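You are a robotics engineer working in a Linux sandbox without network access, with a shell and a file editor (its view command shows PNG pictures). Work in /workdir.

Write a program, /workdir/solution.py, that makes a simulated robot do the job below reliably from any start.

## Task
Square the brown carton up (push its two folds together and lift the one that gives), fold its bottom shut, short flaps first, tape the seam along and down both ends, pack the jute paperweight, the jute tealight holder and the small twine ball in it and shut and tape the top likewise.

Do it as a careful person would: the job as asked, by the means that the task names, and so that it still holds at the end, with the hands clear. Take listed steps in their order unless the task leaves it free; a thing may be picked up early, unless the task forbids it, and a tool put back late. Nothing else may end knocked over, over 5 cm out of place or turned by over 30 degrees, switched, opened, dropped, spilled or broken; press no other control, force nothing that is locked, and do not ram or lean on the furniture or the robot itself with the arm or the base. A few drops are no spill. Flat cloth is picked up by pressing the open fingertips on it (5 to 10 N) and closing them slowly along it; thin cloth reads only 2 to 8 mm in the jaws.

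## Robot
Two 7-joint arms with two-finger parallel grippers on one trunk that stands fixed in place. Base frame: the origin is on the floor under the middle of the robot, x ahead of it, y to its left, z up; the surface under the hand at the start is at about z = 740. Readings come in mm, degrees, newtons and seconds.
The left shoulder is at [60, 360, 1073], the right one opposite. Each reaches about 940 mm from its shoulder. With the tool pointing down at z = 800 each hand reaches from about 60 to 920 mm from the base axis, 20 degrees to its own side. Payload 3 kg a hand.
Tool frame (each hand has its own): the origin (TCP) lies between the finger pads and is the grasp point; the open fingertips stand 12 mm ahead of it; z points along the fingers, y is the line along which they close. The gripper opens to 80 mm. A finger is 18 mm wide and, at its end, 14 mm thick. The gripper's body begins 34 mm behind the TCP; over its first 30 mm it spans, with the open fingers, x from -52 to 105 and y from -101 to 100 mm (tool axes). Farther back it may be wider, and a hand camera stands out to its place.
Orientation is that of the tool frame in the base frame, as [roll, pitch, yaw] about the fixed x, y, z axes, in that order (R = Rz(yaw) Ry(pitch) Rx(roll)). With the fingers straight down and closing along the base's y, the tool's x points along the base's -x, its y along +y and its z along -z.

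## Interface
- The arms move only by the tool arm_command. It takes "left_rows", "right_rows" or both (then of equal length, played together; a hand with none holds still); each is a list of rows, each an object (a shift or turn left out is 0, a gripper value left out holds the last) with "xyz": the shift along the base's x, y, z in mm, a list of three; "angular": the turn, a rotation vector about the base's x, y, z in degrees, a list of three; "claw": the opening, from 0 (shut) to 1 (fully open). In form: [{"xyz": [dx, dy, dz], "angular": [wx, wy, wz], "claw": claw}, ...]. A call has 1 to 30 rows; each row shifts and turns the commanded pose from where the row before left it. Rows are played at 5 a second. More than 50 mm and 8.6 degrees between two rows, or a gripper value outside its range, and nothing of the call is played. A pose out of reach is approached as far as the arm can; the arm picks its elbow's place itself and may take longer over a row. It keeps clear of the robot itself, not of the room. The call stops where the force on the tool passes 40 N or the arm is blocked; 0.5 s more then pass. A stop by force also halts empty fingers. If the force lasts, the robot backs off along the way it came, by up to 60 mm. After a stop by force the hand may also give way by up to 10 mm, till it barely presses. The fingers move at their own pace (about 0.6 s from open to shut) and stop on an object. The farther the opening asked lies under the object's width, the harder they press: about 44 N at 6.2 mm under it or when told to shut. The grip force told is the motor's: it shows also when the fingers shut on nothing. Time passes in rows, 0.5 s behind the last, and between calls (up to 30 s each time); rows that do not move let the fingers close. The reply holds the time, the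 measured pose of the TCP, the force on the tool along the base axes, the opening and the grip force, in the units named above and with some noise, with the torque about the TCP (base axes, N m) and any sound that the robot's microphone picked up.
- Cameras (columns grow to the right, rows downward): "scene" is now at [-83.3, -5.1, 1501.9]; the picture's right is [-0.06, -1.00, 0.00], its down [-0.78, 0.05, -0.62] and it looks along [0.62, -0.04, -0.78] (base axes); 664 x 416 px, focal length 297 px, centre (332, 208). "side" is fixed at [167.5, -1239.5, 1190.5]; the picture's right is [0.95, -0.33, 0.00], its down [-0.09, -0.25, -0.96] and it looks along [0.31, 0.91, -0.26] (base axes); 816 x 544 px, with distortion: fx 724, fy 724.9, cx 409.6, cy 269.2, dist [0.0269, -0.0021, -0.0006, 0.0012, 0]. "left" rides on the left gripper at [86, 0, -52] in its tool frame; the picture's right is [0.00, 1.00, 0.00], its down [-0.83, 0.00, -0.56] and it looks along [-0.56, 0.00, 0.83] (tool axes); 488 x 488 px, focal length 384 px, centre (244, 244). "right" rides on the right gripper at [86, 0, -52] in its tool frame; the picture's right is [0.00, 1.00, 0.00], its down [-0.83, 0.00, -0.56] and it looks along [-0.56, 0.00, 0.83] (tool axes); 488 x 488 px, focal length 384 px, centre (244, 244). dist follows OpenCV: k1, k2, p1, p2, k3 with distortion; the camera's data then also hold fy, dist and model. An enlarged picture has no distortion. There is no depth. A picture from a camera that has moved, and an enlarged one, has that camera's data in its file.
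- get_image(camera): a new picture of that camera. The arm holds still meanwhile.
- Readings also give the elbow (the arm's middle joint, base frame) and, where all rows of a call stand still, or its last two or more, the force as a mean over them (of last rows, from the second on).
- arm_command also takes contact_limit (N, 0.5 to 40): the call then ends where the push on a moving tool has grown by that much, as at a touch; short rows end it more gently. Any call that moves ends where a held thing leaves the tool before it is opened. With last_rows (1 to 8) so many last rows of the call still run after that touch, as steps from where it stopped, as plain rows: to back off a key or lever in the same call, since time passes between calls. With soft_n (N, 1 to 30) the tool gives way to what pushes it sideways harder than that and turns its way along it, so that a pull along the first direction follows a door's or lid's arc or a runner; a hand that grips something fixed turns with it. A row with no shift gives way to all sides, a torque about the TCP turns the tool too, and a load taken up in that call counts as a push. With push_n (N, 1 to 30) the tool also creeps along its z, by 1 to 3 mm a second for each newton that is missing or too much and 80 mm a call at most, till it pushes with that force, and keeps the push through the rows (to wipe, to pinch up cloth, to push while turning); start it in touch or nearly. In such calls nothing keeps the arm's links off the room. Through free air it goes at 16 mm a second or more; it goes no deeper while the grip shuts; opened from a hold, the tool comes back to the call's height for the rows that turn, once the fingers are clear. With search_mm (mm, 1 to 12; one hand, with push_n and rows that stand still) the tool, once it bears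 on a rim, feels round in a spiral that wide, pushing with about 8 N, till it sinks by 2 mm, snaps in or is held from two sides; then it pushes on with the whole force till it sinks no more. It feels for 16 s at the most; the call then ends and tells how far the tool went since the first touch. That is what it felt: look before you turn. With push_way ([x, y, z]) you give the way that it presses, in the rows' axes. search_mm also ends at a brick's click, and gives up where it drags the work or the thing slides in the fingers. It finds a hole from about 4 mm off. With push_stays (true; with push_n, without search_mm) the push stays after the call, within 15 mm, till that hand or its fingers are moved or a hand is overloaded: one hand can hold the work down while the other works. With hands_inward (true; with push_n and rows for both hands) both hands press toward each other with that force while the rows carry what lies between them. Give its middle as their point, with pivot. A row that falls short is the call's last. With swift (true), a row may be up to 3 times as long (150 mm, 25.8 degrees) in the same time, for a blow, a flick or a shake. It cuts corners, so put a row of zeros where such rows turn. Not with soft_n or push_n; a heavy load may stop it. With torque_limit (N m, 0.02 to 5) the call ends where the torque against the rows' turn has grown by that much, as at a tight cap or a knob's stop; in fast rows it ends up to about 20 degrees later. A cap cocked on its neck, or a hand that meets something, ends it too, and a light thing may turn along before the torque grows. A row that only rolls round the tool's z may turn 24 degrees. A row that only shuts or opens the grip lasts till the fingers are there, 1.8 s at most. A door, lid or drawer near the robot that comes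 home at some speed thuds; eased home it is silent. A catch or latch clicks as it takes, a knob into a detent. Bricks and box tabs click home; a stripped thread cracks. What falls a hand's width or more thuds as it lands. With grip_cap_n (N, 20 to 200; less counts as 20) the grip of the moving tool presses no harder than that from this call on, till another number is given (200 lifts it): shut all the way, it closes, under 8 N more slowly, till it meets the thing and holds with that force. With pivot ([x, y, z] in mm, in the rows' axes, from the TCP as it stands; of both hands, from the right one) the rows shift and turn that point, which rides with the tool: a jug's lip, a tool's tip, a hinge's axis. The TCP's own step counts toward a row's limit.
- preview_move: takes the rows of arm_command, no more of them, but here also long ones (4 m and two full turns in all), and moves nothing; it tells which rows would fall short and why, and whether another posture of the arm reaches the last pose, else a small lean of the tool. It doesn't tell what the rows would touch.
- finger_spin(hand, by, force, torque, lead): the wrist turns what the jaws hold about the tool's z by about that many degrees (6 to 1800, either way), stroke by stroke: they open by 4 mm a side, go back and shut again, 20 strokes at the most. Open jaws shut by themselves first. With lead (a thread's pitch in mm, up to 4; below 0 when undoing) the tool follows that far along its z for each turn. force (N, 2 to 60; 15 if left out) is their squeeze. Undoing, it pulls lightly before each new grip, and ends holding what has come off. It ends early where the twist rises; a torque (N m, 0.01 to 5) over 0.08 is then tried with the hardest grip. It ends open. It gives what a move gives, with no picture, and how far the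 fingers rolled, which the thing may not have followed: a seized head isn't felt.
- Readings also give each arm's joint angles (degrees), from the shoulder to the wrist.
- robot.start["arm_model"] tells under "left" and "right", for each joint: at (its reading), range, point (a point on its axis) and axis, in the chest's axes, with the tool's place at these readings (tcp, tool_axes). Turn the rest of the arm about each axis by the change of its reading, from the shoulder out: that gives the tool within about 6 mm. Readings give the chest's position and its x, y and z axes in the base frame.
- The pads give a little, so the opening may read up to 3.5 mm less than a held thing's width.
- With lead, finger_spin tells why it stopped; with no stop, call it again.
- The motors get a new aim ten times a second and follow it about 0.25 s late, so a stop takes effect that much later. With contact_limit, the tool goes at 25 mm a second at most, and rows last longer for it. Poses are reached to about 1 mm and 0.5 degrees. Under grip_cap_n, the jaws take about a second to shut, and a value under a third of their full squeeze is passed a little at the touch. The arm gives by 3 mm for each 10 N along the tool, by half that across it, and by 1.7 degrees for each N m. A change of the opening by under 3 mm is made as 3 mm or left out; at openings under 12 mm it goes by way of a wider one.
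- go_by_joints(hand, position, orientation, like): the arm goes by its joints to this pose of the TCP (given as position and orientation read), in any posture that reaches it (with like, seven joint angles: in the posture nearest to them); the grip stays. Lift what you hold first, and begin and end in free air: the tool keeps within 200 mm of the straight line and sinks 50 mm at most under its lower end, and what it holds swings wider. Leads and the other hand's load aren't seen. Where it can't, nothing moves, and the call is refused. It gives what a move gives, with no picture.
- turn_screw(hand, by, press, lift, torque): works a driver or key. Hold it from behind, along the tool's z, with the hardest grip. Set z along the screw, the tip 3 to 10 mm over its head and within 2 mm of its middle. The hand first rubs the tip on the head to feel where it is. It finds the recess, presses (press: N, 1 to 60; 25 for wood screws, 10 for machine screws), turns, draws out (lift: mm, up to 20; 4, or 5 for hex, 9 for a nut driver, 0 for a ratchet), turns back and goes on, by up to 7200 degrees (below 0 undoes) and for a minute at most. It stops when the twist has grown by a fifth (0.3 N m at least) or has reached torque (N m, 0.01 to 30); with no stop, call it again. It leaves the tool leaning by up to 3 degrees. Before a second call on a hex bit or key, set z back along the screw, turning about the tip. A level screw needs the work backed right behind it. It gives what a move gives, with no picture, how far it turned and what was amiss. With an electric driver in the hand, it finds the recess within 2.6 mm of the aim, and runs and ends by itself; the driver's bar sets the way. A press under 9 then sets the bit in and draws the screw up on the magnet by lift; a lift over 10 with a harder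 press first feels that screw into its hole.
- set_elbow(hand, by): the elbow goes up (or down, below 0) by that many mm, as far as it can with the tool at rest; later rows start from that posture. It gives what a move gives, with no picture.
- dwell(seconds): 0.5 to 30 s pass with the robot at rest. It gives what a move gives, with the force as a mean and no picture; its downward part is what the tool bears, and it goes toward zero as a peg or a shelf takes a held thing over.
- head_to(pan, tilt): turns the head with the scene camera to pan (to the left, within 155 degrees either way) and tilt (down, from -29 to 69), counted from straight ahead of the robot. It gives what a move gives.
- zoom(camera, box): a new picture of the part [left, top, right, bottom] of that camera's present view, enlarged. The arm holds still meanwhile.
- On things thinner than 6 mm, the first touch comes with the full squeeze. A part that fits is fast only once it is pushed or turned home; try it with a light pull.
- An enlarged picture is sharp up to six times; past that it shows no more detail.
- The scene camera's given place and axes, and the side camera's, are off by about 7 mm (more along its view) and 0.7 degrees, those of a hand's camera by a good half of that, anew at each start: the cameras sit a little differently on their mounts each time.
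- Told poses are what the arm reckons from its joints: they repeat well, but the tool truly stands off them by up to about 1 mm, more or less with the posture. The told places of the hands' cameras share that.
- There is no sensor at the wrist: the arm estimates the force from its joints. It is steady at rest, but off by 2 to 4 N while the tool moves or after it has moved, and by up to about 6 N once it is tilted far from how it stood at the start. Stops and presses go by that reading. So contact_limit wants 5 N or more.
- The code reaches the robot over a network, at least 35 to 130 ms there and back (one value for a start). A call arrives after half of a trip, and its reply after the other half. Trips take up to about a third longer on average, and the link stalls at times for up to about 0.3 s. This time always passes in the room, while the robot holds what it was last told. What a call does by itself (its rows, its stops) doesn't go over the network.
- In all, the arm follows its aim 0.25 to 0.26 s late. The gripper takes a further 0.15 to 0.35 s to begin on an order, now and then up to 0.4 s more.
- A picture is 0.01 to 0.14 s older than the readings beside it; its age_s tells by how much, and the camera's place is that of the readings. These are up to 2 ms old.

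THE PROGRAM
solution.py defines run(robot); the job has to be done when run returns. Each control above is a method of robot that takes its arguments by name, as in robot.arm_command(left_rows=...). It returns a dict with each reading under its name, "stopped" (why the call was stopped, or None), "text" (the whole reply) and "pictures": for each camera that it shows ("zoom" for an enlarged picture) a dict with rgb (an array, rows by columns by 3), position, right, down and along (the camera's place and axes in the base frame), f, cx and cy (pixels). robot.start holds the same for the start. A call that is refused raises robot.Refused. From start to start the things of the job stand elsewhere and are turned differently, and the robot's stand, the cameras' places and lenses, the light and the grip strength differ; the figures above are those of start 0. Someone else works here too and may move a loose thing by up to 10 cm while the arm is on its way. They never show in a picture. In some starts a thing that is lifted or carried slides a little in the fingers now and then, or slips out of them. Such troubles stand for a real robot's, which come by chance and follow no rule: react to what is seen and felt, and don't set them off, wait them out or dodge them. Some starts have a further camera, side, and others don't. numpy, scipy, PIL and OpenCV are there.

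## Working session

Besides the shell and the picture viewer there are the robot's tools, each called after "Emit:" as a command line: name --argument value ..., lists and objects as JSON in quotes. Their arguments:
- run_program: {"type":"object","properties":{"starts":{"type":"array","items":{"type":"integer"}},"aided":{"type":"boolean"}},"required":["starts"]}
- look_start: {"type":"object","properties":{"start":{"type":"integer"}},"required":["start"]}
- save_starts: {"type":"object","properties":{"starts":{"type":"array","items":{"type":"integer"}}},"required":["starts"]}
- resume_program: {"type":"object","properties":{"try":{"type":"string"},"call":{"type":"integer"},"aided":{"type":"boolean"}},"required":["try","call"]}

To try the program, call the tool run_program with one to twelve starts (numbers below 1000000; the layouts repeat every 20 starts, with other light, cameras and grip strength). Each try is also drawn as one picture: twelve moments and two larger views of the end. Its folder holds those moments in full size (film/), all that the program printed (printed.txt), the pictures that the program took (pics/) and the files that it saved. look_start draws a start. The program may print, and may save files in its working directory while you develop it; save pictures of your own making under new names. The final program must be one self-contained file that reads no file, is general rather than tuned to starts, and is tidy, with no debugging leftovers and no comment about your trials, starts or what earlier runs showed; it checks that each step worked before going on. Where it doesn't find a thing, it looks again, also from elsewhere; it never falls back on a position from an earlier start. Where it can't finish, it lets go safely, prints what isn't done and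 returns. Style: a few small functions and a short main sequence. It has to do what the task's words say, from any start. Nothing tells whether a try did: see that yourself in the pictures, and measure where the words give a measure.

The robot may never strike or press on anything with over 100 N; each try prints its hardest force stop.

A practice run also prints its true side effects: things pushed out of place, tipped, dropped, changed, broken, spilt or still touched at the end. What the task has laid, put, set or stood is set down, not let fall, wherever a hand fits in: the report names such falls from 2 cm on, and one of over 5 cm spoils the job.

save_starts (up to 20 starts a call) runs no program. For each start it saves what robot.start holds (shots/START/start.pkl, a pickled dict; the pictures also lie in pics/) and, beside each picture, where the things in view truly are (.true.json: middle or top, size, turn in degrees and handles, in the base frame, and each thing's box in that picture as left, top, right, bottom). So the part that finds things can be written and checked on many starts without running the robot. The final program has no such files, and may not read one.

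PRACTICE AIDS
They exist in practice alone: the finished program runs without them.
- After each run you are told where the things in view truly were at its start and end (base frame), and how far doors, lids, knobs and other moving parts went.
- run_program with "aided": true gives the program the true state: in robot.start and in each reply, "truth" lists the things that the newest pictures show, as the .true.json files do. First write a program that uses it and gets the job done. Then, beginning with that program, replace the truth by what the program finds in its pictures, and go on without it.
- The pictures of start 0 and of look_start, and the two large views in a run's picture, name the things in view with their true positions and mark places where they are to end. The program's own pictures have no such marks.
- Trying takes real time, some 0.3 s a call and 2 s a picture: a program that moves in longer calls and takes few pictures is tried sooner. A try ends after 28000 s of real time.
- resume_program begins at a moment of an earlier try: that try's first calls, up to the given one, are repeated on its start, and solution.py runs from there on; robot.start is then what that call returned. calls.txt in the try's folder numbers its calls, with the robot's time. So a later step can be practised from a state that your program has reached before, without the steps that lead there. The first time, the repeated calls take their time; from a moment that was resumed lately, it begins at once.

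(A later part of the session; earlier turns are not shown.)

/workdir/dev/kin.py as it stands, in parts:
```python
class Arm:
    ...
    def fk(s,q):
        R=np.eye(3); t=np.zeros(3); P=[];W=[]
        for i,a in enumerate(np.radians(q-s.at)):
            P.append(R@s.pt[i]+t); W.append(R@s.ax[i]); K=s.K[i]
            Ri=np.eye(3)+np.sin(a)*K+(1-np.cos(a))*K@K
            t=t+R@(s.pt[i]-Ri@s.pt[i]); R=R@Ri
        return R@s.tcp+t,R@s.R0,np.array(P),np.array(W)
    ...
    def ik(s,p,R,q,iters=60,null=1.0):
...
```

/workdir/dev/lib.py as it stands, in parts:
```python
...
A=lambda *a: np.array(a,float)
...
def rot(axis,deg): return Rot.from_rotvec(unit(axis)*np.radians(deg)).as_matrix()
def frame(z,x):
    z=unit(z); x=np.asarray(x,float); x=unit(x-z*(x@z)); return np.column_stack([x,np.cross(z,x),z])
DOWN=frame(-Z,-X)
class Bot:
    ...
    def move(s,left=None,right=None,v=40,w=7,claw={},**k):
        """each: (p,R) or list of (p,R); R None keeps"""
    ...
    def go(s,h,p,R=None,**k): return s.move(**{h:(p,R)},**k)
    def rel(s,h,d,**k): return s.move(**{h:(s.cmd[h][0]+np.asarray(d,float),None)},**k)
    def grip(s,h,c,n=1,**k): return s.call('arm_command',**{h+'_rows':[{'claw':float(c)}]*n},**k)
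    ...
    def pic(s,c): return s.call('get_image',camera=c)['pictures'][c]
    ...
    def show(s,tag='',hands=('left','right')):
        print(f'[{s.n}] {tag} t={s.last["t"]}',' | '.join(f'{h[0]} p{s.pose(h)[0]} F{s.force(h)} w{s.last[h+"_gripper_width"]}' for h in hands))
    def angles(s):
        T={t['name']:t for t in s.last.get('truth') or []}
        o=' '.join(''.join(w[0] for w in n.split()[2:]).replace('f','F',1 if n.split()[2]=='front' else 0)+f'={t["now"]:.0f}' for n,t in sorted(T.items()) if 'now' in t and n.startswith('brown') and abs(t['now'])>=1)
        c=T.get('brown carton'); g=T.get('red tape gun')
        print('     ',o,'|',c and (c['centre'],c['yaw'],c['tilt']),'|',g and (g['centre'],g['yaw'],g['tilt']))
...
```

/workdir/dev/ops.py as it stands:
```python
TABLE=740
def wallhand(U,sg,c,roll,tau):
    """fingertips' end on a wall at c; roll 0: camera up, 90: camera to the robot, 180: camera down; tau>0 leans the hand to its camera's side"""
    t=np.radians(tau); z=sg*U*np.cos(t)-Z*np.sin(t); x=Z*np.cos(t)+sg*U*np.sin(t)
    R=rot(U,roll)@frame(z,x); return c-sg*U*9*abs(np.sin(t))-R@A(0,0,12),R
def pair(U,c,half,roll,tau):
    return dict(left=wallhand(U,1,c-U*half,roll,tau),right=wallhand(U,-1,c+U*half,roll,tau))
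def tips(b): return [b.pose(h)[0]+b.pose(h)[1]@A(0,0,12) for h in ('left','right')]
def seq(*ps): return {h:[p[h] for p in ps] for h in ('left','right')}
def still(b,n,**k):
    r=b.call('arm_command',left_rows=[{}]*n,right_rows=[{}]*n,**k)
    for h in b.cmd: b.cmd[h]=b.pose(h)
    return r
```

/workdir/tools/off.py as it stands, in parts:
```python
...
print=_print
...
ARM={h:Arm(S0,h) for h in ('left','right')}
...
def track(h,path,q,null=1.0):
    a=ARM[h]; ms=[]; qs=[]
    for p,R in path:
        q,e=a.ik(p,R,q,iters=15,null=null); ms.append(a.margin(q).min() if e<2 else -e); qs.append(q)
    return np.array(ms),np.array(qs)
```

```bash
cd /workdir && cat dev/e5.py && echo ------- && cat dev/e7.py && echo ---- && cat dev/mk.sh tools/lg.sh tools/last.sh tools/sheet.py tools/geo.py tools/off.py
```

```text
def run(robot):
    b=Bot(robot)
    c=b.truth['brown carton']; O=np.array(c['centre']); O[2]=740
    U=rot(Z,c['yaw'])@X; V=np.cross(Z,U)
    P=lambda u,v,z: O+U*u+V*v+Z*z
    def hand(sg,u,h,a,back=0):
        a=np.radians(a); z=sg*U*np.sin(a)-Z*np.cos(a); x=sg*U*np.cos(a)+Z*np.sin(a)
        return P(u,0,h)-(12-back)*z-9*x,frame(z,-U)
    b.move(left=hand(1,-135,200,0),right=hand(-1,305,200,0),claw={'left':.8,'right':.8}); b.show()
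    b.move(left=hand(1,-135,20,0),right=hand(-1,305,20,0),v=40)
    b.move(left=hand(1,-125,1,0),right=hand(-1,293,2,0),v=10)
    gap=lambda:(b.pose('left')[0]-b.pose('right')[0])@-U-18
    for f in (12,18,22,26,30,30):
        k=dict(hands_inward=True,push_n=f)
        r=b.call('arm_command',left_rows=[{}]*6,right_rows=[{'xyz':[0,0,.5]}]*6,**k); b.show(f); b.angles(); print(gap())
    r=b.call('arm_command',left_rows=[{}]*10,right_rows=[{'xyz':[0,0,3]}]*10,hands_inward=True,push_n=10); b.show(f); b.angles(); print(gap())
    for h in b.cmd: b.cmd[h]=b.pose(h)
    def state(th):
        T=[2,20,40,60,90,110,135,150]
        al=np.interp(th,T,[0,0,-5,-15,-25,-32,-38,-38]); aL=np.interp(th,T,[0,8,15,20,25,32,45,58]); aR=np.interp(th,T,[0,5,10,15,15,15,15,15])
        hinge=A(np.interp(th,T,[120,125,140,150,160,160,160,160]),3)
        e=lambda d:A(np.cos(np.radians(d)),np.sin(np.radians(d)))
        L=hinge-240*e(al); R=hinge+170*e(al+th)
        return hand(1,L[0],L[1]+1.5,aL,3),hand(-1,R[0],R[1]+1,aR,7)
    for th in (20,30,45,60,75,90,105,120,135,120,105,90,75,60,45):
        L,R=state(th); b.move(left=L,right=R,v=8,w=4); b.show(th); b.angles()
        if th in (90,135): b.pic('side')
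    b.call('dwell',seconds=20); b.angles(); b.pic('side')
-------
def run(robot):
    b=Bot(robot)
    O=A(550,-213,740); U=rot(Z,-83)@X; V=np.cross(Z,U)
    c=O+U*39+Z*145-V*22
    b.move(left=(b.cmd['left'][0]-U*30+Z*200,None),right=(b.cmd['right'][0]+U*30+Z*180,None),claw={'left':.25,'right':.25})
    b.move(right=(None,frame(-Z,-X)))
    b.move(**pair(U,c+Z*120,150,180,-25)); b.show(); print(b.last['left_joint angles'],b.last['right_joint angles'])
    b.move(**seq(pair(U,c,145,180,-25)),v=30); b.show(); b.angles(); b.pic('side')
    b.move(**pair(U,c,128,180,-25),v=8); b.show(); b.angles()
    K=dict(hands_inward=True,push_n=12)
    still(b,8,**K); b.show(); b.angles()
    l,r=tips(b); c=(l+r)/2; half=(r-l)@U/2-9*np.sin(np.radians(25)); print(c,half)
    W=A(535,-200,740); U2=-Y
    b.move(**pair(U,c+Z*80,half,180,-25),v=20,**K); b.show(); b.angles()
    b.move(**seq(*[pair(unit(U*(1-s)+U2*s),(c+Z*80)*(1-s)+(W+X*60+Z*220)*s,half,180-90*s,-25+15*s) for s in np.linspace(0,1,16)[1:]]),**K); b.show(); b.angles(); b.pic('side')
    W=W+X*60
    b.move(**pair(U2,W+Z*167,half,90,-10),v=20,**K); b.show(); b.angles()
    b.move(**pair(U2,W+Z*157,half,90,-10),v=3,**K); b.show(); b.angles()
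    b.move(**pair(U2,W+Z*157,half+25,90,-10),v=5); b.show(); b.angles(); b.pic('side')
    b.move(**pair(U2,W+Z*400,half+40,90,-10)); b.show(); b.angles(); b.pic('scene')
    for t in b.last['truth']: print(t['name'][6:],t.get('centre'),t.get('pivot'))
----
#!/bin/bash
cd /workdir; cat dev/lib.py dev/kin.py dev/ops.py "$@" > solution.py; python3 -m py_compile solution.py
#!/bin/bash
d=${1:-$(/workdir/tools/last.sh)}
sed -e 's/ | (\[4[0-9.]*, -5.*//' -e 's/ | None$//' -e 's/ w[0-9.]* |/ |/' -e 's/  */ /g' -e 's/\.0,/,/g' $d/log.txt | cut -c1-170
#!/bin/bash
ls -d /workdir/runs/* | tail -${1:-1} | head -1
import sys, cv2, numpy as np
def sheet(paths, out, cols=2, scale=1.0, labels=None):
    ims=[]
    for i,p in enumerate(paths):
        im=cv2.imread(p) if isinstance(p,str) else p.copy()
        im=cv2.resize(im,None,fx=scale,fy=scale,interpolation=cv2.INTER_AREA if scale<1 else cv2.INTER_CUBIC)
        lab = labels[i] if labels else (p[-32:] if isinstance(p,str) else str(i))
        cv2.putText(im,lab,(4,14),0,0.45,(0,0,0),3); cv2.putText(im,lab,(4,14),0,0.45,(0,255,255),1)
        ims.append(im)
    h=max(i.shape[0] for i in ims); w=max(i.shape[1] for i in ims)
    rows=(len(ims)+cols-1)//cols
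    S=np.zeros((rows*h,cols*w,3),np.uint8)
    for k,im in enumerate(ims):
        r,c=divmod(k,cols); S[r*h:r*h+im.shape[0],c*w:c*w+im.shape[1]]=im
    cv2.imwrite(out,S)
if __name__=='__main__':
    sheet(sys.argv[4:],sys.argv[1],int(sys.argv[2]),float(sys.argv[3]))
import json, numpy as np, cv2
np.set_printoptions(precision=1, suppress=True, linewidth=200)
def cam(path):
    c=json.load(open(path.replace('.png','')+'.json'))
    c={k:(np.array(v) if isinstance(v,list) else v) for k,v in c.items()}
    c['rgb']=cv2.imread(path.replace('.png','')+'.png')[:,:,::-1].copy(); return c
def ray(c,u,v):
    d=c['along']+c['right']*(u-c['cx'])/c['f']+c['down']*(v-c['cy'])/c['f']; return d/np.linalg.norm(d)
def onz(c,u,v,z):
    d=ray(c,u,v); return c['position']+d*(z-c['position'][2])/d[2]
def tri(*obs):
    A=np.zeros((3,3));b=np.zeros(3)
    for c,u,v in obs:
        d=ray(c,u,v);M=np.eye(3)-np.outer(d,d);A+=M;b+=M@c['position']
    return np.linalg.solve(A,b)
import pickle,sys
exec(open('/workdir/dev/lib.py').read()); exec(open('/workdir/dev/kin.py').read())
print=_print
S0=pickle.load(open('/workdir/shots/0/start.pkl','rb'))
ARM={h:Arm(S0,h) for h in ('left','right')}
def report(h,p,R,tag='',n=14,top=3):
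    a=ARM[h]; sols=a.best(np.asarray(p,float),R,n)
    print(tag,h,np.asarray(p),'z',R[:,2],'x',R[:,0])
    for q in sols[:top]:
        _,_,P,_=a.fk(q); print('    m=%.0f'%a.margin(q).min(),np.round(q).astype(int),'elbow',np.round(P[3]).astype(int),'wrist',np.round(P[5]).astype(int))
def track(h,path,q,null=1.0):
    a=ARM[h]; ms=[]; qs=[]
    for p,R in path:
        q,e=a.ik(p,R,q,iters=15,null=null); ms.append(a.margin(q).min() if e<2 else -e); qs.append(q)
    return np.array(ms),np.array(qs)
```

View /workdir/start0/pics/000_side.png

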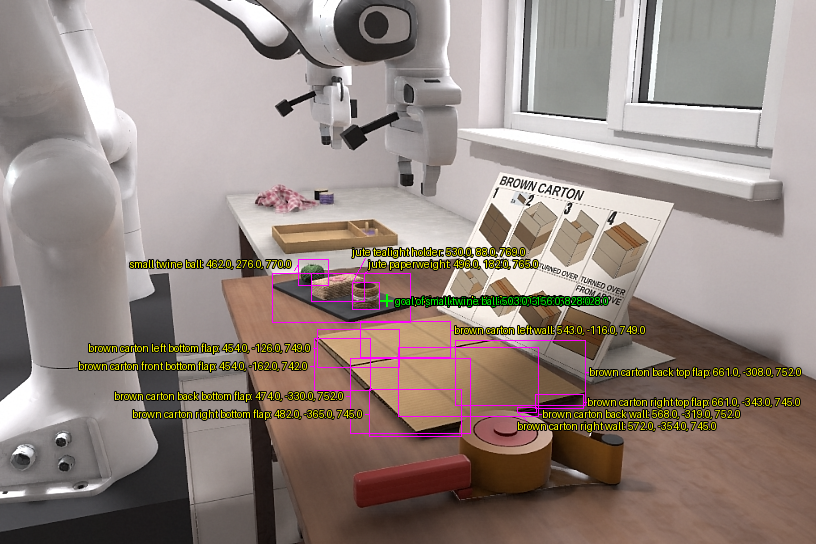

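View /workdir/start0/pics/000_scene.png

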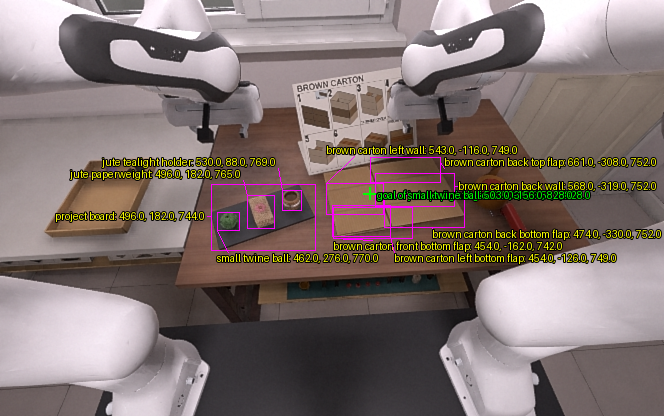

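```bash
cd /workdir && ls runs/013_start0 runs/013_start0/pics && cat runs/013_start0/log.txt | cut -c1-200 | tail -40; cat shots/0/pics/*scene*.true.json 2>/dev/null | head -c 3500; ls shots/0 shots/0/pics
```

```text
runs/013_start0:
calls.txt
film
film.png
log.txt
pics
printed.txt
solution.py

runs/013_start0/pics:
045_side.json
045_side.png
051_side.json
051_side.png
056_side.json
056_side.png
058_scene.json
058_scene.png
      bw=105 lw=75 rw=75 | ([550.0, -213.0, 742.0], -83.0, 0) | ([483.0, -567.0, 769.0], 0.0, 0)
[7]  t=54.9 l p[ 518.1 -128.5  890.6] F[-1.2  4.9 -0.8] w20.0 | r p[ 547.8 -380.2  890.1] F[ 0.2 -0.3 -1.4] w20.2
      bw=122 lw=58 rw=58 | ([549.0, -210.0, 768.0], -83.0, 13) | ([483.0, -567.0, 769.0], 0.0, 0)
[ 532.9 -254.3  885.3] 112.05574272575824
   SHORT 8 left 12.9 0.4 [-21.5, 63.1, 80.7, 119.4, 52.7, -9.5, -118.9]
   SHORT 8 right 12.8 0.2 [-21.2, 16.3, 0.7, 121.9, 53.4, 87.7, -143.4]
[8]  t=56.5 l p[ 518.3 -141.4  969.9] F[-0.7  4.2 -3. ] w20.0 | r p[ 547.4 -367.4  969.6] F[-0.7  1.1 -2.5] w20.2
      bw=133 Ftf=1 lw=47 rbf=2 rw=47 | ([493.0, -199.0, 834.0], -59.0, 33) | None
   SHORT 9 left 52.9 0.5 [-18.1, 63.8, 62.1, 98.6, 62.0, 42.0, -45.3]
   SHORT 9 right 52.8 0.3 [-16.1, 33.2, 3.0, 110.5, 69.8, 102.6, -55.8]
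[9]  t=60.0 l p[ 599.4 -127.4  959.9] F[-2.1  3.7 -2.6] w20.0 | r p[ 593.9 -272.7  960.4] F[-1.1 -0.5 -0.7] w20.2
      bw=135 Ftf=2 lw=45 rbf=2 rw=45 | ([450.0, -176.0, 876.0], -42.0, 85) | None
   SHORT 11 left 21.0 0.2 [-20.3, 67.5, 58.9, 99.7, 60.1, 45.1, -49.6]
   SHORT 11 right 22.2 0.2 [-17.8, 41.2, 1.7, 105.3, 66.7, 103.3, -58.8]
[11]  t=61.7 l p[597.5 -95.6 907. ] F[-1.3  3.5 -3.7] w20.0 | r p[ 597.3 -303.2  906.3] F[-0.8  1.2 -2.2] w20.2
      bw=122 Ftf=2 lw=58 rbf=2 rw=58 | ([441.0, -188.0, 876.0], -49.0, 90) | None
   SHORT 12 left 34.3 0.4 [-18.1, 69.2, 58.3, 97.6, 60.0, 44.6, -49.5]
   SHORT 12 right 33.3 0.4 [-17.3, 41.9, 2.4, 105.7, 67.6, 102.0, -59.9]
[12]  t=64.0 l p[ 597.5 -108.9  897.1] F[-0.2  3.4 -1.9] w20.0 | r p[ 597.4 -292.2  898. ] F[-0.9  0.4 -2.2] w20.2
      bw=122 Ftf=2 lw=58 rbf=2 rw=58 | ([441.0, -188.0, 876.0], -49.0, 90) | None
[13]  t=67.0 l p[597.6 -50.3 897.9] F[ 0.   3.5 -2.7] w20.0 | r p[ 597.5 -350.7  896.7] F[-0.4  2.9 -2.7] w20.2
      bw=122 lw=58 rbf=2 rw=58 | ([441.0, -188.0, 876.0], -49.0, 90) | None
[15]  t=69.0 l p[ 597.7  -36.  1140.4] F[-0.2  2.8 -1.8] w20.0 | r p[ 597.7 -365.8 1139.9] F[-0.5  2.1 -1.7] w20.2
      bw=122 lw=58 rbf=2 rw=58 | ([441.0, -188.0, 876.0], -49.0, 90) | None
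carton [441.0, -188.0, 876.0] None
aperweight [496.0, 182.0, 765.0] None
carton inside None None
ealight holder [530.0, 87.0, 769.0] None
twine ball [462.0, 276.0, 770.0] None
carton right bottom flap [605.0, -265.0, 966.0] [605.0, -266.0, 923.0]
carton back bottom flap [612.0, -159.0, 970.0] [611.0, -159.0, 927.0]
carton left bottom flap [447.0, -81.0, 966.0] [447.0, -81.0, 923.0]
carton front bottom flap [441.0, -188.0, 970.0] [441.0, -188.0, 927.0]
carton right wall [605.0, -266.0, 876.0] [521.0, -278.0, 876.0]
carton back wall [611.0, -159.0, 876.0] [689.0, -251.0, 876.0]
carton left wall [447.0, -81.0, 876.0] [531.0, -70.0, 876.0]
carton right top flap [605.0, -266.0, 787.0] [605.0, -266.0, 830.0]
carton back top flap [611.0, -159.0, 783.0] [611.0, -159.0, 826.0]
carton left top flap [447.0, -81.0, 787.0] [447.0, -81.0, 830.0]
 leaflet [802.0, -151.0, 873.0] None
{"time_s": 0.0, "things": [{"name": "brown carton", "centre": [547.0, -151.0, 742.0], "size": [240.0, 101.0, 4.0], "yaw": -83.0, "tilt": 0, "foot_top_z": [740.0, 743.0]}, {"name": "jute paperweight", "centre": [496.0, 182.0, 765.0], "size": [100.0, 54.0, 32.0], "yaw": 20.0, "tilt": 0, "foot_top_z": [749.0, 781.0], "box": [247, 195, 274, 228]}, {"name": "brown carton inside", "top": [503.0, -156.0, 828.0], "size": [228.0, 158.0], "yaw": -83.0}, {"name": "jute tealight holder", "centre": [530.0, 88.0, 769.0], "size": [55.0, 55.0, 40.0], "yaw": 20.0, "tilt": 0, "foot_top_z": [749.0, 789.0], "box": [282, 190, 301, 210]}, {"name": "small twine ball", "centre": [462.0, 276.0, 770.0], "size": [54.0, 54.0, 42.0], "yaw": 20.0, "tilt": 0, "foot_top_z": [749.0, 791.0], "box": [217, 212, 239, 230]}, {"name": "brown carton back bottom flap", "centre": [474.0, -330.0, 752.0], "handles": [[445.0, -373.0, 752.0]], "moves":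 "turns", "axis": [0.12, -0.99, 0.0], "pivot": [517.0, -325.0, 752.0], "now": 0.0, "shut_open": [90.0, 0.0], "box": [384, 195, 464, 227]}, {"name": "brown carton back wall", "centre": [568.0, -319.0, 752.0], "moves": "turns", "axis": [-0.99, -0.12, 0.0], "pivot": [582.0, -438.0, 750.0], "now": 178.0, "shut_open": [90.0, 0.0], "box": [375, 173, 454, 206]}, {"name": "brown carton right bottom flap", "centre": [482.0, -365.0, 745.0], "handles": [[445.0, -342.0, 744.0]], "moves": "turns", "axis": [-0.12, 0.99, -0.03], "pivot": [525.0, -360.0, 745.0], "now": -0.0, "shut_open": [90.0, 0.0]}, {"name": "brown carton right wall", "centre": [572.0, -354.0, 745.0], "moves": "turns", "axis": [-0.99, -0.12, 0.0], "pivot": [562.0, -270.0, 743.0], "now": 2.0, "shut_open": [90.0, 0.0]}, {"name": "project board", "centre": [496.0, 182.0, 744.0], "size": [150.0, 300.0, 9.0], "yaw": 20.0, "tilt": 0, "foot_top_z": [740.0, 749.0], "box": [211, 184, 315, 250]}, {"name": "brown carton front bottom flap", "centre": [454.0, -162.0, 742.0], "handles": [[415.0, -127.0, 742.0]], "moves": "turns", "axis": [-0.12, 0.99, 0.0], "pivot": [497.0, -157.0, 742.0], "now": 0.0, "shut_open": [90.0, 0.0], "box": [333, 207, 412, 238]}, {"name": "brown carton back top flap", "centre": [661.0, -308.0, 752.0], "handles": [[695.0, -304.0, 752.0]], "moves": "turns", "axis": [-0.12, 0.99, 0.0], "pivot": [618.0, -313.0, 752.0], "now": 0.0, "shut_open": [90.0, 0.0], "box": [370, 157, 440, 182]}, {"name": "brown carton left bottom flap", "centre": [454.0, -126.0, 749.0], "handles": [[423.0, -158.0, 750.0]], "moves": "turns", "axis": [0.12, -0.99, 0.03], "pivot": [497.0, -121.0, 749.0], "now": 0.0, "shut_open": [90.0, 0.0], "box": [332, 205, 390, 236]}, {"name": "brown carton left wall", "centre": [543.0, -116.0, 749.0],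 "moves": "turns", "axis": [-0.99, -0.12, 0.0], "pivot": [553.0, -200.0, 750.0], "now": 2.0, "shut_open": [90.0, 0.0], "box": [326, 183, 383, 214]}, {"name": "brown carton right top flap", "centre": [661.0, -343.0, 745.0], "handles": [[696.0, -339.0, 745.0]], "moves": "turns", "axis": [0.12, -0.99, 0.03], "pivot": [618.0, -348.0, 745.0], "now": -0.0, "shut_open": [90.0, 0.0]}, {"name": "brown carton front top flap", "centre": [640.0, -139.0, 742.0], "handles": [[675.0, -135.0, 742.0]], "moves": "turns", "axis": [0.12, -0.99, 0.0], "pivot": [598.0, -144.0, 742.0], "now": 0.0, "shut_open": [90.0, 0.0]}]}shots/0:
pics
start.pkl

shots/0/pics:
000_left.json
000_left.png
000_left.true.json
000_right.json
000_right.png
000_right.true.json
000_scene.json
000_scene.png
000_scene.true.json
000_side.json
000_side.png
000_side.true.json
```

```bash
cd /workdir && cat > tools/lay.py <<'E'
import json,glob,numpy as np
def layout(n):
    T={}
    for f in glob.glob(f'/workdir/shots/{n}/pics/*.true.json'):
        for t in json.load(open(f))['things']: T[t['name']]=t
    return T
if __name__=='__main__':
    for n in range(20):
        T=layout(n); c=T['brown carton']; g=T.get('red tape gun'); b=T['project board']
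        lf=[t for k,t in T.items() if 'leaflet' in k]
        print(n,c['centre'][:2],c['yaw'],'gun',g['centre'][:2],g['yaw'],'board',b['centre'][:2],b['yaw'],'leaf',[(l['centre'][:2],l['yaw']) for l in lf], len(T))
E
python3 tools/lay.py; python3 - <<'E'
exec(open('/workdir/tools/off.py').read())
print(ARM['left'].lim.tolist())
for Ox in (410,550,680):
  for tau in (30,45):
    U=-Y;V=X
    for h,sg in (('left',-1),('right',1)):
        path=[]
        for a in np.linspace(0,90,10):
            Q=rot(U,-a); 
            if (Q@-V)[2]<-1e-6: Q=rot(U,a)
            c=A(Ox,-190,740+85+ (a>0)*90)
            t=np.radians(tau)
            path.append((c+Q@(sg*118*U-V*120+Z*20),Q@frame(V*np.cos(t)-Z*np.sin(t),-Z)))
        q,e=ARM[h].ik(*path[0],ARM[h].at,iters=200)
        ms,qs=track(h,path,q)
        P=ARM[h].fk(qs[0])[2]
        print(Ox,tau,h,round(e),np.round(ms).astype(int),np.round(qs[0]).astype(int),np.round(qs[-1]).astype(int),'wrist',P[5].round(),'elbow',P[3].round())
E
```

```text
[[-164.0, 164.0], [-99.0, 99.0], [-164.0, 164.0], [6.0, 174.0], [-164.0, 164.0], [-33.0, 179.0], [-209.0, 119.0]]
410 30 left 0 [22 26 28 32 36 42 50 58 54 50] [-21 -77 115 144  35  14  75] [-86 -36 114  95  45 100  20] wrist [ 99.  13. 929.] elbow [-207.  176. 1111.]
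410 30 right 232 [-229 -186 -146 -177 -205 -249 -318 -403 -503 -618] [-164   65  -38  174 -160    5  -62] [-164  -11 -164  103 -164  -33 -172] wrist [   9. -243.  903.] elbow [-255. -398. 1149.]
410 45 left 0 [31 29 32 37 43 50 58 55 51 47] [-27 -65 115 143  50  15  53] [-97 -45 117  84  54 119  19] wrist [106.  -2. 954.] elbow [-176.  158. 1176.]
410 45 right 517 [-517 -418 -423 -425 -429 -445 -476 -520 -577 -710] [164  46 164 174 164   5 119] [164  -7 164 137 144 -33 119] wrist [ 214. -463. 1176.] elbow [-114. -334. 1348.]
550 30 left 3 [-3  5  9 16 27 38 49 57 53 46] [ -15   82   76  135 -146  106  119] [  8  53  51  58 -16 103  51] wrist [273.   4. 986.] elbow [ 386.  364. 1096.]
550 30 right 331 [ -329   -60     3    -8  -241  -537  -845 -1189 -1434 -1514] [ 92  71 -53 174   8 -33  74] [  68   96 -164   38 -108  -33  119] wrist [ 223. -367.  937.] elbow [ 115.  -43. 1131.]
550 45 left 0 [  1   9  17  28  40  51  58  54  47 -20] [ -17   76   79  132 -128   93  118] [ 16  60  40  41  -2 119  49] wrist [ 313.    5. 1021.] elbow [ 381.  376. 1132.]
550 45 right 212 [ -212     6     5   -69  -209  -377  -569  -792 -1037 -1235] [ 51  27 -35 174   3 -33  23] [ 143  -51  -70   34  124  -33 -151] wrist [ 229. -336.  947.] elbow [ 223. -231. 1325.]
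680 30 left 0 [  3  13  20  30  41  51  49  42 -38 -94] [ -16   74   70  120 -143   86  116] [ 25  70  31  16 -13 119  40] wrist [400.   7. 982.] elbow [ 381.  368. 1135.]
680 30 right 324 [-323  -24   18   31   39   49   61   65   58   48] [ 54  45 -42 159   3 -33  34] [ 28  51 -46  56  29 114  -9] wrist [ 306. -356.  908.] elbow [ 260. -177. 1255.]
680 45 left 0 [   8   21   32   43   52   50   43  -37  -92 -145] [ -15   67   70  115 -124   73  111] [ 17  63  32  35  -4 119  44] wrist [ 436.   10. 1014.] elbow [ 372.  365. 1169.]
680 45 right 111 [-111   24   30   38   48   60   66   59   49  -37] [ 29  28 -20 155   1 -33  13] [ 12  56 -21  40  16 131  -3] wrist [ 349. -329.  934.] elbow [ 265. -280. 1314.]Traceback (most recent call last):
  File "/workdir/tools/lay.py", line 11, in <module>
    print(n,c['centre'][:2],c['yaw'],'gun',g['centre'][:2],g['yaw'],'board',b['centre'][:2],b['yaw'],'leaf',[(l['centre'][:2],l['yaw']) for l in lf], len(T))
                                           ~^^^^^^^^^^
TypeError: 'NoneType' object is not subscriptable
```

```bash
cd /workdir && sed -i "s/g=T.get('red tape gun')/g=[t for k,t in T.items() if 'tape gun' in k][0]/" tools/lay.py && python3 tools/lay.py; python3 -c "
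import sys; sys.path.insert(0,'tools')
from lay import *
print([ (k) for k in layout(1)])
print([t for k,t in layout(1).items() if 'leaf' in k or 'gun' in k or 'holder' in k])
"
```

```text
['jute paperweight', 'brown carton inside', 'jute tealight holder', 'small twine ball', 'carton leaflet', 'brown carton back top flap', 'brown carton front top flap', 'brown carton left top flap', 'brown carton back wall', 'project board', 'brown carton left wall', 'red tape gun', 'brown carton back bottom flap', 'brown carton front bottom flap', 'brown carton left bottom flap']
[{'name': 'jute tealight holder', 'centre': [378.0, 184.0, 769.0], 'size': [55.0, 55.0, 40.0], 'yaw': -32.0, 'tilt': 0, 'foot_top_z': [749.0, 789.0]}, {'name': 'carton leaflet', 'centre': [715.0, -145.0, 873.0], 'size': [420.0, 193.0, 265.0], 'yaw': -90.0, 'tilt': 0, 'foot_top_z': [740.0, 1005.0], 'box': [0, 226, 25, 287]}, {'name': 'red tape gun', 'centre': [450.0, -479.0, 769.0], 'size': [307.0, 125.0, 58.0], 'yaw': 0.0, 'tilt': 0, 'foot_top_z': [740.0, 798.0], 'handles': [[356.0, -497.0, 769.0]]}]Traceback (most recent call last):
  File "/workdir/tools/lay.py", line 9, in <module>
    T=layout(n); c=T['brown carton']; g=[t for k,t in T.items() if 'tape gun' in k][0]; b=T['project board']
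                                        ~~~~~~~~~~~~~~~~~~~~~~~~~~~~~~~~~~~~~~~~~~~^^^
IndexError: list index out of range
```

```bash
cd /workdir && mkdir -p view && python3 tools/sheet.py view/a.png 4 0.62 $(for i in 1 2 3 4 5 6 7 8 9 10 11 12 13 14 15 16 17 18 19; do echo shots/$i/pics/000_scene.png; done) && ls runs/00[2-5]*/pics | head -60
```

```text
runs/002_start0/pics:
000_left.json
000_left.png
000_right.json
000_right.png
000_scene.json
000_scene.png
000_side.json
000_side.png
002_zoom.json
002_zoom.png
003_zoom.json
003_zoom.png
004_zoom.json
004_zoom.png
005_zoom.json
005_zoom.png
006_right.json
006_right.png
007_scene.json
007_scene.png
009_right.json
009_right.png

runs/003_start0/pics:
000_left.json
000_left.png
000_right.json
000_right.png
000_scene.json
000_scene.png
000_side.json
000_side.png
003_right.json
003_right.png
004_zoom.json
004_zoom.png

runs/004_start0/pics:
000_left.json
000_left.png
000_right.json
000_right.png
000_scene.json
000_scene.png
000_side.json
000_side.png
003_right.json
003_right.png
004_zoom.json
004_zoom.png
007_right.json
007_right.png
009_right.json
009_right.png
010_zoom.json
010_zoom.png
013_right.json
013_right.png
014_zoom.json
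```

```bash
cd /workdir && cat > tools/lay.py <<'E'
import json,glob,numpy as np
def layout(n):
    T={}
    for f in glob.glob(f'/workdir/shots/{n}/pics/*.true.json'):
        for t in json.load(open(f))['things']: T[t['name']]=t
    return T
if __name__=='__main__':
    for n in range(20):
        T=layout(n); f=lambda k:(T[k]['centre'][:2],T[k]['yaw']) if k in T else None
        bw=T.get('brown carton back wall'); 
        print(n,'carton',f('brown carton'),'bw',bw and bw['centre'][:2],'gun',f('red tape gun'),'board',f('project board'),'leaf',f('carton leaflet'))
E
python3 tools/lay.py | sed 's/\.0//g'
```

```text
0 carton ([547, -151], -83) bw [568, -319] gun None board ([496, 182], 20) leaf None
1 carton None bw [420, -260] gun ([450, -479], 0) board ([431, 269], -32) leaf ([715, -145], -90)
2 carton None bw [368, -210] gun None board ([471, 290], -45) leaf ([683, -95], -89)
3 carton ([470, -240], -90) bw [470, -410] gun None board ([505, 95], -153) leaf None
4 carton ([570, -190], -90) bw [570, -360] gun ([600, -579], 0) board ([720, 152], 34) leaf ([865, -245], -90)
5 carton ([637, -209], -89) bw [640, -379] gun None board ([703, 113], -158) leaf None
6 carton None bw [473, -352] gun None board ([419, 121], -8) leaf None
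7 carton ([470, -140], -90) bw [470, -310] gun ([500, -530], 0) board ([566, 148], 98) leaf ([765, -195], -90)
8 carton ([660, -217], -61) bw [742, -366] gun None board ([751, 112], 35) leaf None
9 carton ([547, -174], -72) bw [600, -335] gun None board ([628, 199], -84) leaf None
10 carton ([678, -224], -71) bw [732, -385] gun ([702, -570], -10) board ([644, 161], -171) leaf None
11 carton ([467, -126], -107) bw [415, -288] gun None board ([470, 232], -141) leaf ([787, -114], -100)
12 carton None bw [420, -310] gun None board ([551, 145], -92) leaf ([715, -195], -90)
13 carton None bw [537, -351] gun None board ([645, 162], 138) leaf None
14 carton ([520, -90], -90) bw [520, -260] gun ([550, -479], 0) board ([578, 245], 76) leaf ([815, -145], -90)
15 carton None bw [420, -310] gun ([450, -529], 0) board ([489, 153], 97) leaf ([715, -195], -90)
16 carton None bw [442, -320] gun None board ([619, 150], 123) leaf None
17 carton ([484, -201], -85) bw [497, -370] gun None board ([631, 126], -72) leaf None
18 carton ([503, -152], -88) bw [508, -321] gun None board ([526, 142], 110) leaf None
19 carton ([561, -79], -95) bw [548, -248] gun None board ([667, 205], 102) leaf ([822, -151], -101)
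```

View /workdir/view/a.png

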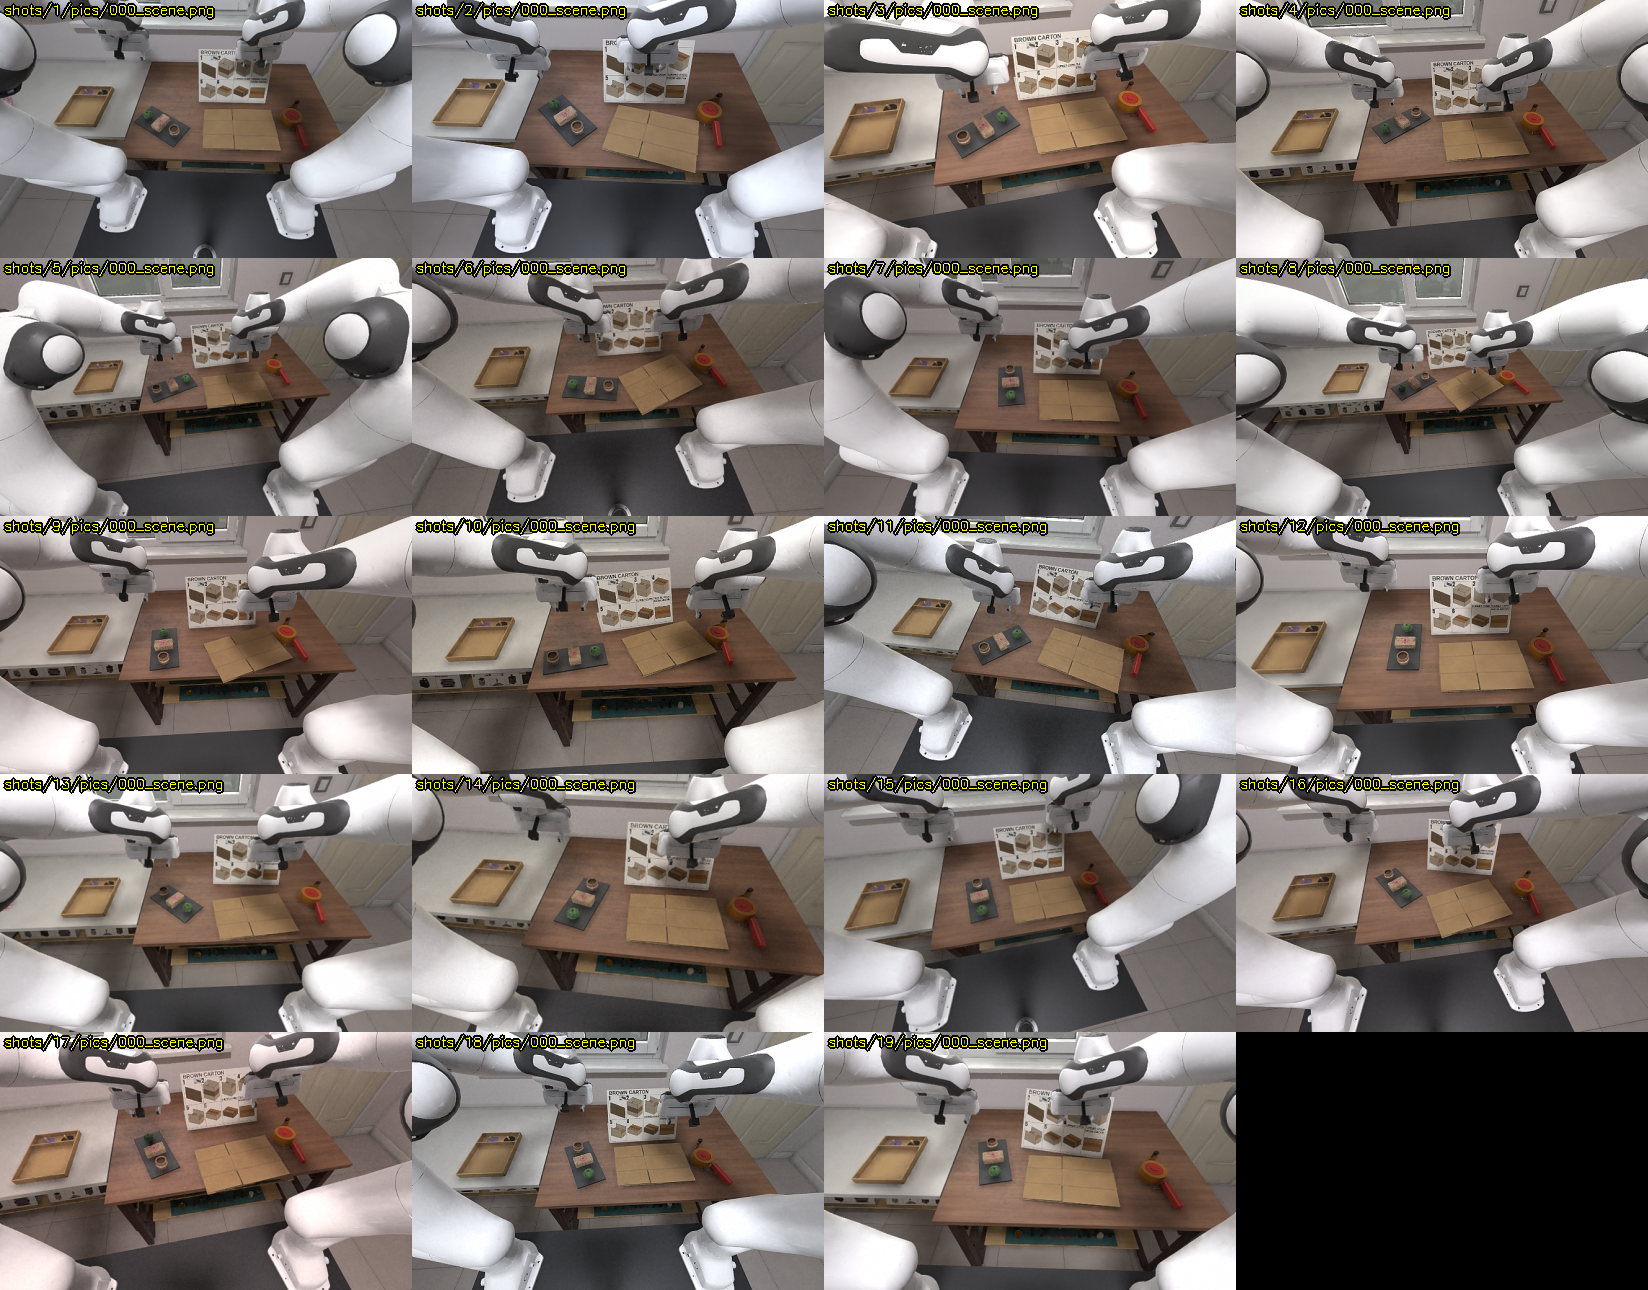

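```bash
cd /workdir && cat > dev/e8.py <<'E'
def run(robot):
    b=Bot(robot)
    O=A(550,-213,740); U=rot(Z,-83)@X; V=np.cross(Z,U); th=np.radians(75)
    e=U*np.cos(th)+Z*np.sin(th); t=np.radians(45)
    R=frame(V*np.cos(t)-e*np.sin(t),-e)
    p=O-U*118.5+Z*2+e*125-V*(133-10)
    b.move(left=(b.cmd['left'][0]-U*30+Z*200,None),right=(b.cmd['right'][0]+U*60+Z*200,None),claw={'left':.5,'right':0})
    b.move(left=(p-R[:,2]*60+Z*130,DOWN),right=(A(480,-480,1080),DOWN)); b.show(); print(b.last['left_joint angles'])
    b.go('left',p-R[:,2]*60,R); b.show(); print(b.last['left_joint angles']); b.pic('left')
    b.go('left',p,R,v=15); b.show(); b.angles(); b.pic('side')
    b.grip('left',0); b.show(); b.angles()
    piv=O+V*136; goal=A(560,-190,740); U2=-Y
    path=[]
    for s in np.linspace(0,1,19)[1:]:
        Q=rot(Z,-7*s)@rot(U,-90*s)
        if (Q@-V)[2]<0: Q=rot(Z,-7*s)@rot(U,90*s)
        pv=piv*(1-s)+(goal-X*82+Y*22)*s+Z*4*min(1,5*s)
        path.append((pv+Q@(p-piv),Q@R))
    for i in (0,6,12):
        b.move(left=path[i:i+6],v=25); b.show(); b.angles(); print(b.last['left_joint angles']); b.pic('side')
    b.rel('left',-Z*4,v=2); b.show(); b.angles()
    b.grip('left',.4); b.angles()
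    b.rel('left',-path[-1][1][:,2]*50); b.go('left',A(520,100,1150),DOWN); b.angles(); b.pic('scene')
    for t in b.last['truth']:
        if 'wall' in t['name'] or 'bottom' in t['name']: print(t['name'][13:],t.get('centre'),t.get('pivot'))
E
dev/mk.sh dev/e8.py
```

```text
(no output)
```

Emit:
resume_program --try "010_start0" --call 28 --aided true

```text
start 0: the program ran to its end; ended at 62 s after 18 calls; force stops 0; side effects: none; picture: runs/014_start0/film.png
truly, at the start (base frame, mm): brown carton middle [547.0, -151.0, 742.0], turned -83.0 degrees; jute paperweight middle [496.0, 182.0, 765.0], turned 20.0 degrees; brown carton inside top [503.0, -156.0, 828.0], turned -83.0 degrees; jute tealight holder middle [530.0, 88.0, 769.0], turned 20.0 degrees; small twine ball middle [462.0, 276.0, 770.0], turned 20.0 degrees; brown carton back bottom flap middle [474.0, -330.0, 752.0], turned to 0.0 degrees (shut 90.0, open 0.0); brown carton back wall middle [568.0, -319.0, 752.0], turned to 178.0 degrees (shut 90.0, open 0.0); brown carton right bottom flap middle [482.0, -365.0, 745.0], turned to -0.0 degrees (shut 90.0, open 0.0); brown carton right wall middle [572.0, -354.0, 745.0], turned to 2.0 degrees (shut 90.0, open 0.0); project board middle [496.0, 182.0, 744.0], turned 20.0 degrees; brown carton front bottom flap middle [454.0, -162.0, 742.0], turned to 0.0 degrees (shut 90.0, open 0.0); brown carton back top flap middle [661.0, -308.0, 752.0], turned to 0.0 degrees (shut 90.0, open 0.0); brown carton left bottom flap middle [454.0, -126.0, 749.0], turned to 0.0 degrees (shut 90.0, open 0.0); brown carton left wall middle [543.0, -116.0, 749.0], turned to 2.0 degrees (shut 90.0, open 0.0); brown carton right top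 flap middle [661.0, -343.0, 745.0], turned to -0.0 degrees (shut 90.0, open 0.0); brown carton front top flap middle [640.0, -139.0, 742.0], turned to 0.0 degrees (shut 90.0, open 0.0)
truly, at the end (base frame, mm): brown carton middle [533.0, -171.0, 876.0], turned -85.0 degrees; jute paperweight middle [496.0, 182.0, 765.0], turned 20.0 degrees; jute tealight holder middle [530.0, 87.0, 769.0], turned 20.0 degrees; small twine ball middle [462.0, 276.0, 770.0], turned 20.0 degrees; brown carton right bottom flap middle [627.0, -313.0, 966.0], turned to 0.0 degrees (shut 90.0, open 0.0); brown carton left bottom flap middle [607.0, -70.0, 966.0], turned to -0.7 degrees (shut 90.0, open 0.0); brown carton right wall middle [627.0, -313.0, 876.0], turned to 70.8 degrees (shut 90.0, open 0.0); red tape gun middle [483.0, -567.0, 769.0], turned 0.0 degrees; brown carton front bottom flap middle [533.0, -171.0, 970.0], turned to 0.4 degrees (shut 90.0, open 0.0); brown carton left wall middle [607.0, -70.0, 876.0], turned to 70.8 degrees (shut 90.0, open 0.0); brown carton back bottom flap middle [700.0, -213.0, 970.0], turned to 1.2 degrees (shut 90.0, open 0.0); brown carton right top flap middle [627.0, -313.0, 787.0], turned to -0.0 degrees (shut 90.0, open 0.0); brown carton back wall middle [701.0, -213.0, 876.0], turned to 109.2 degrees (shut 90.0, open 0.0); brown carton left top flap middle [607.0, -70.0, 787.0], turned to 0.0 degrees (shut 90.0, open 0.0); project board middle [496.0, 182.0, 744.0], turned 20.0 degrees; brown carton front top flap middle [534.0, -171.0, 783.0], turned to 1.2 degrees (shut 90.0, open 0.0)
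truly, parts that move: brown carton back bottom flap turns from 90 (shut) to 0 (open) degrees: 0 at the start, 0 to 1.3 on the way, 1.2 at the end; brown carton back wall turns from 90 (shut) to 0 (open) degrees: 178 at the start, 104.5 to 178 on the way, 109.2 at the end; brown carton right bottom flap turns from 90 (shut) to 0 (open) degrees: -0 at the start, -0 to -0 on the way, 0 at the end; brown carton right wall turns from 90 (shut) to 0 (open) degrees: 2 at the start, 2 to 75.5 on the way, 70.8 at the end; brown carton front bottom flap turns from 90 (shut) to 0 (open) degrees: 0 at the start, 0 to 0.4 on the way, 0.4 at the end; brown carton back top flap turns from 90 (shut) to 0 (open) degrees: 0 at the start, 0 to 0.2 on the way, 0.2 at the end; brown carton left bottom flap turns from 90 (shut) to 0 (open) degrees: 0 at the start, -2.4 to 0.1 on the way, -0.7 at the end; brown carton left wall turns from 90 (shut) to 0 (open) degrees: 2 at the start, 2 to 75.5 on the way, 70.8 at the end
```

```bash
cd /workdir && tools/lg.sh; python3 tools/sheet.py view/a.png 3 0.62 runs/014_start0/pics/0[3-9]*.png
```

```text
[2] t=46.0 l p[ 376.5 -158.1 1034.2] F[ 2.2 0.2 -0.3] | r p[ 479.5 -479.7 1079.5] F[ 0.7 -0.3 -0.1] w0.0
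[27.3, 14.3, 33.7, 108.2, -9.1, 60.1, 65.1]
[3] t=48.0 l p[ 377.1 -158.6 904.4] F[ 2.3 -2.2 0.7] | r p[ 479.5 -479.9 1079.7] F[ 0.3 -0.5 -0.1] w0.0
[51.4, 27.8, 19.9, 111.5, -65.3, 65.5, 112.1]
[5] t=49.5 l p[ 417.7 -141.6 862.8] F[ 2.1 -1.6 -0.6] | r p[ 479.4 -480. 1079.7] F[ 0.3 -0.2 -0.3] w0.0
 bbf=1 bw=105 lw=75 rw=75 | ([550, -213, 742.0], -83, 0)
[7] t=50.7 l p[ 417.8 -141.5 863. ] F[ 3. -0.1 0. ] | r p[ 479.5 -480.1 1079.7] F[ 0.2 -0.3 -0.3] w0.0
 bbf=1 bw=105 lw=75 rw=75 | ([551, -215, 742.0], -83, 0)
[8] t=52.6 l p[ 446.2 -114.4 979.5] F[ 1.6 -0.1 -0.5] | r p[ 479.6 -479.9 1079.7] F[0.4 0.1 0.4] w0.0
 bbf=1 bw=104 lbf=-2 lw=76 rw=76 | ([501, -199, 811.0], -84, 30)
[31.4, 19.3, 26.2, 108.9, -31.9, 59.7, 69.7]
[10] t=54.5 l p[ 520. -92.2 1030.3] F[ 0.5 -0.4 0.3] | r p[ 479.3 -480.1 1079.8] F[0.8 1.1 0.9] w0.0
 bbf=1 bw=106 lbf=-2 lw=74 rw=74 | ([484, -183, 860.0], -86, 59)
[23, 33.5, 28, 78.4, -10.6, 88.6, 41.3]
 SHORT 12 left 42.4 14.1 [29.9, 62.1, 26.6, 28.8, -9.6, 120.5, 33.8]
[12] t=55.9 l p[ 564.9 -85.5 1025.4] F[1.2 0.4 0. ] | r p[ 479.2 -479.7 1079.8] F[0.5 0. 0.2] w0.0
 bbf=1 bw=107 lbf=-2 lw=73 rw=73 | ([485, -176, 874.0], -86, 75)
[29.9, 62.1, 26.6, 28.8, -9.6, 120.5, 33.8]
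[14] t=57.0 l p[ 564.6 -84.7 1021.7] F[1.8 0.1 0.4] | r p[ 479.3 -479.8 1079.7] F[0.6 0. 0.2] w0.0
 bbf=1 bw=108 lw=72 rw=72 | ([485, -175, 873.0], -86, 76)
 bbf=1 bw=108 lw=72 rw=72 | ([485, -175, 872.0], -86, 76)
 SHORT 16 left 48.4 0.0 [30.4, 64, 27.5, 25.7, -10.9, 121.7, 33.7]
 bbf=1 bw=109 lw=71 rw=71 | ([533, -171, 876.0], -85, 90)
right bottom flap [627, -313, 966.0] [627, -313, 923.0]
left bottom flap [607, -70, 966.0] [607, -70, 923.0]
right wall [627, -313, 876.0] [545, -290, 876.0]
front bottom flap [533, -171, 970.0] [533, -171, 927.0]
left wall [607, -70, 876.0] [689, -93, 876.0]
back bottom flap [700, -213, 970.0] [701, -213, 927.0]
back wall [701, -213, 876.0] [710, -332, 876.0]
```

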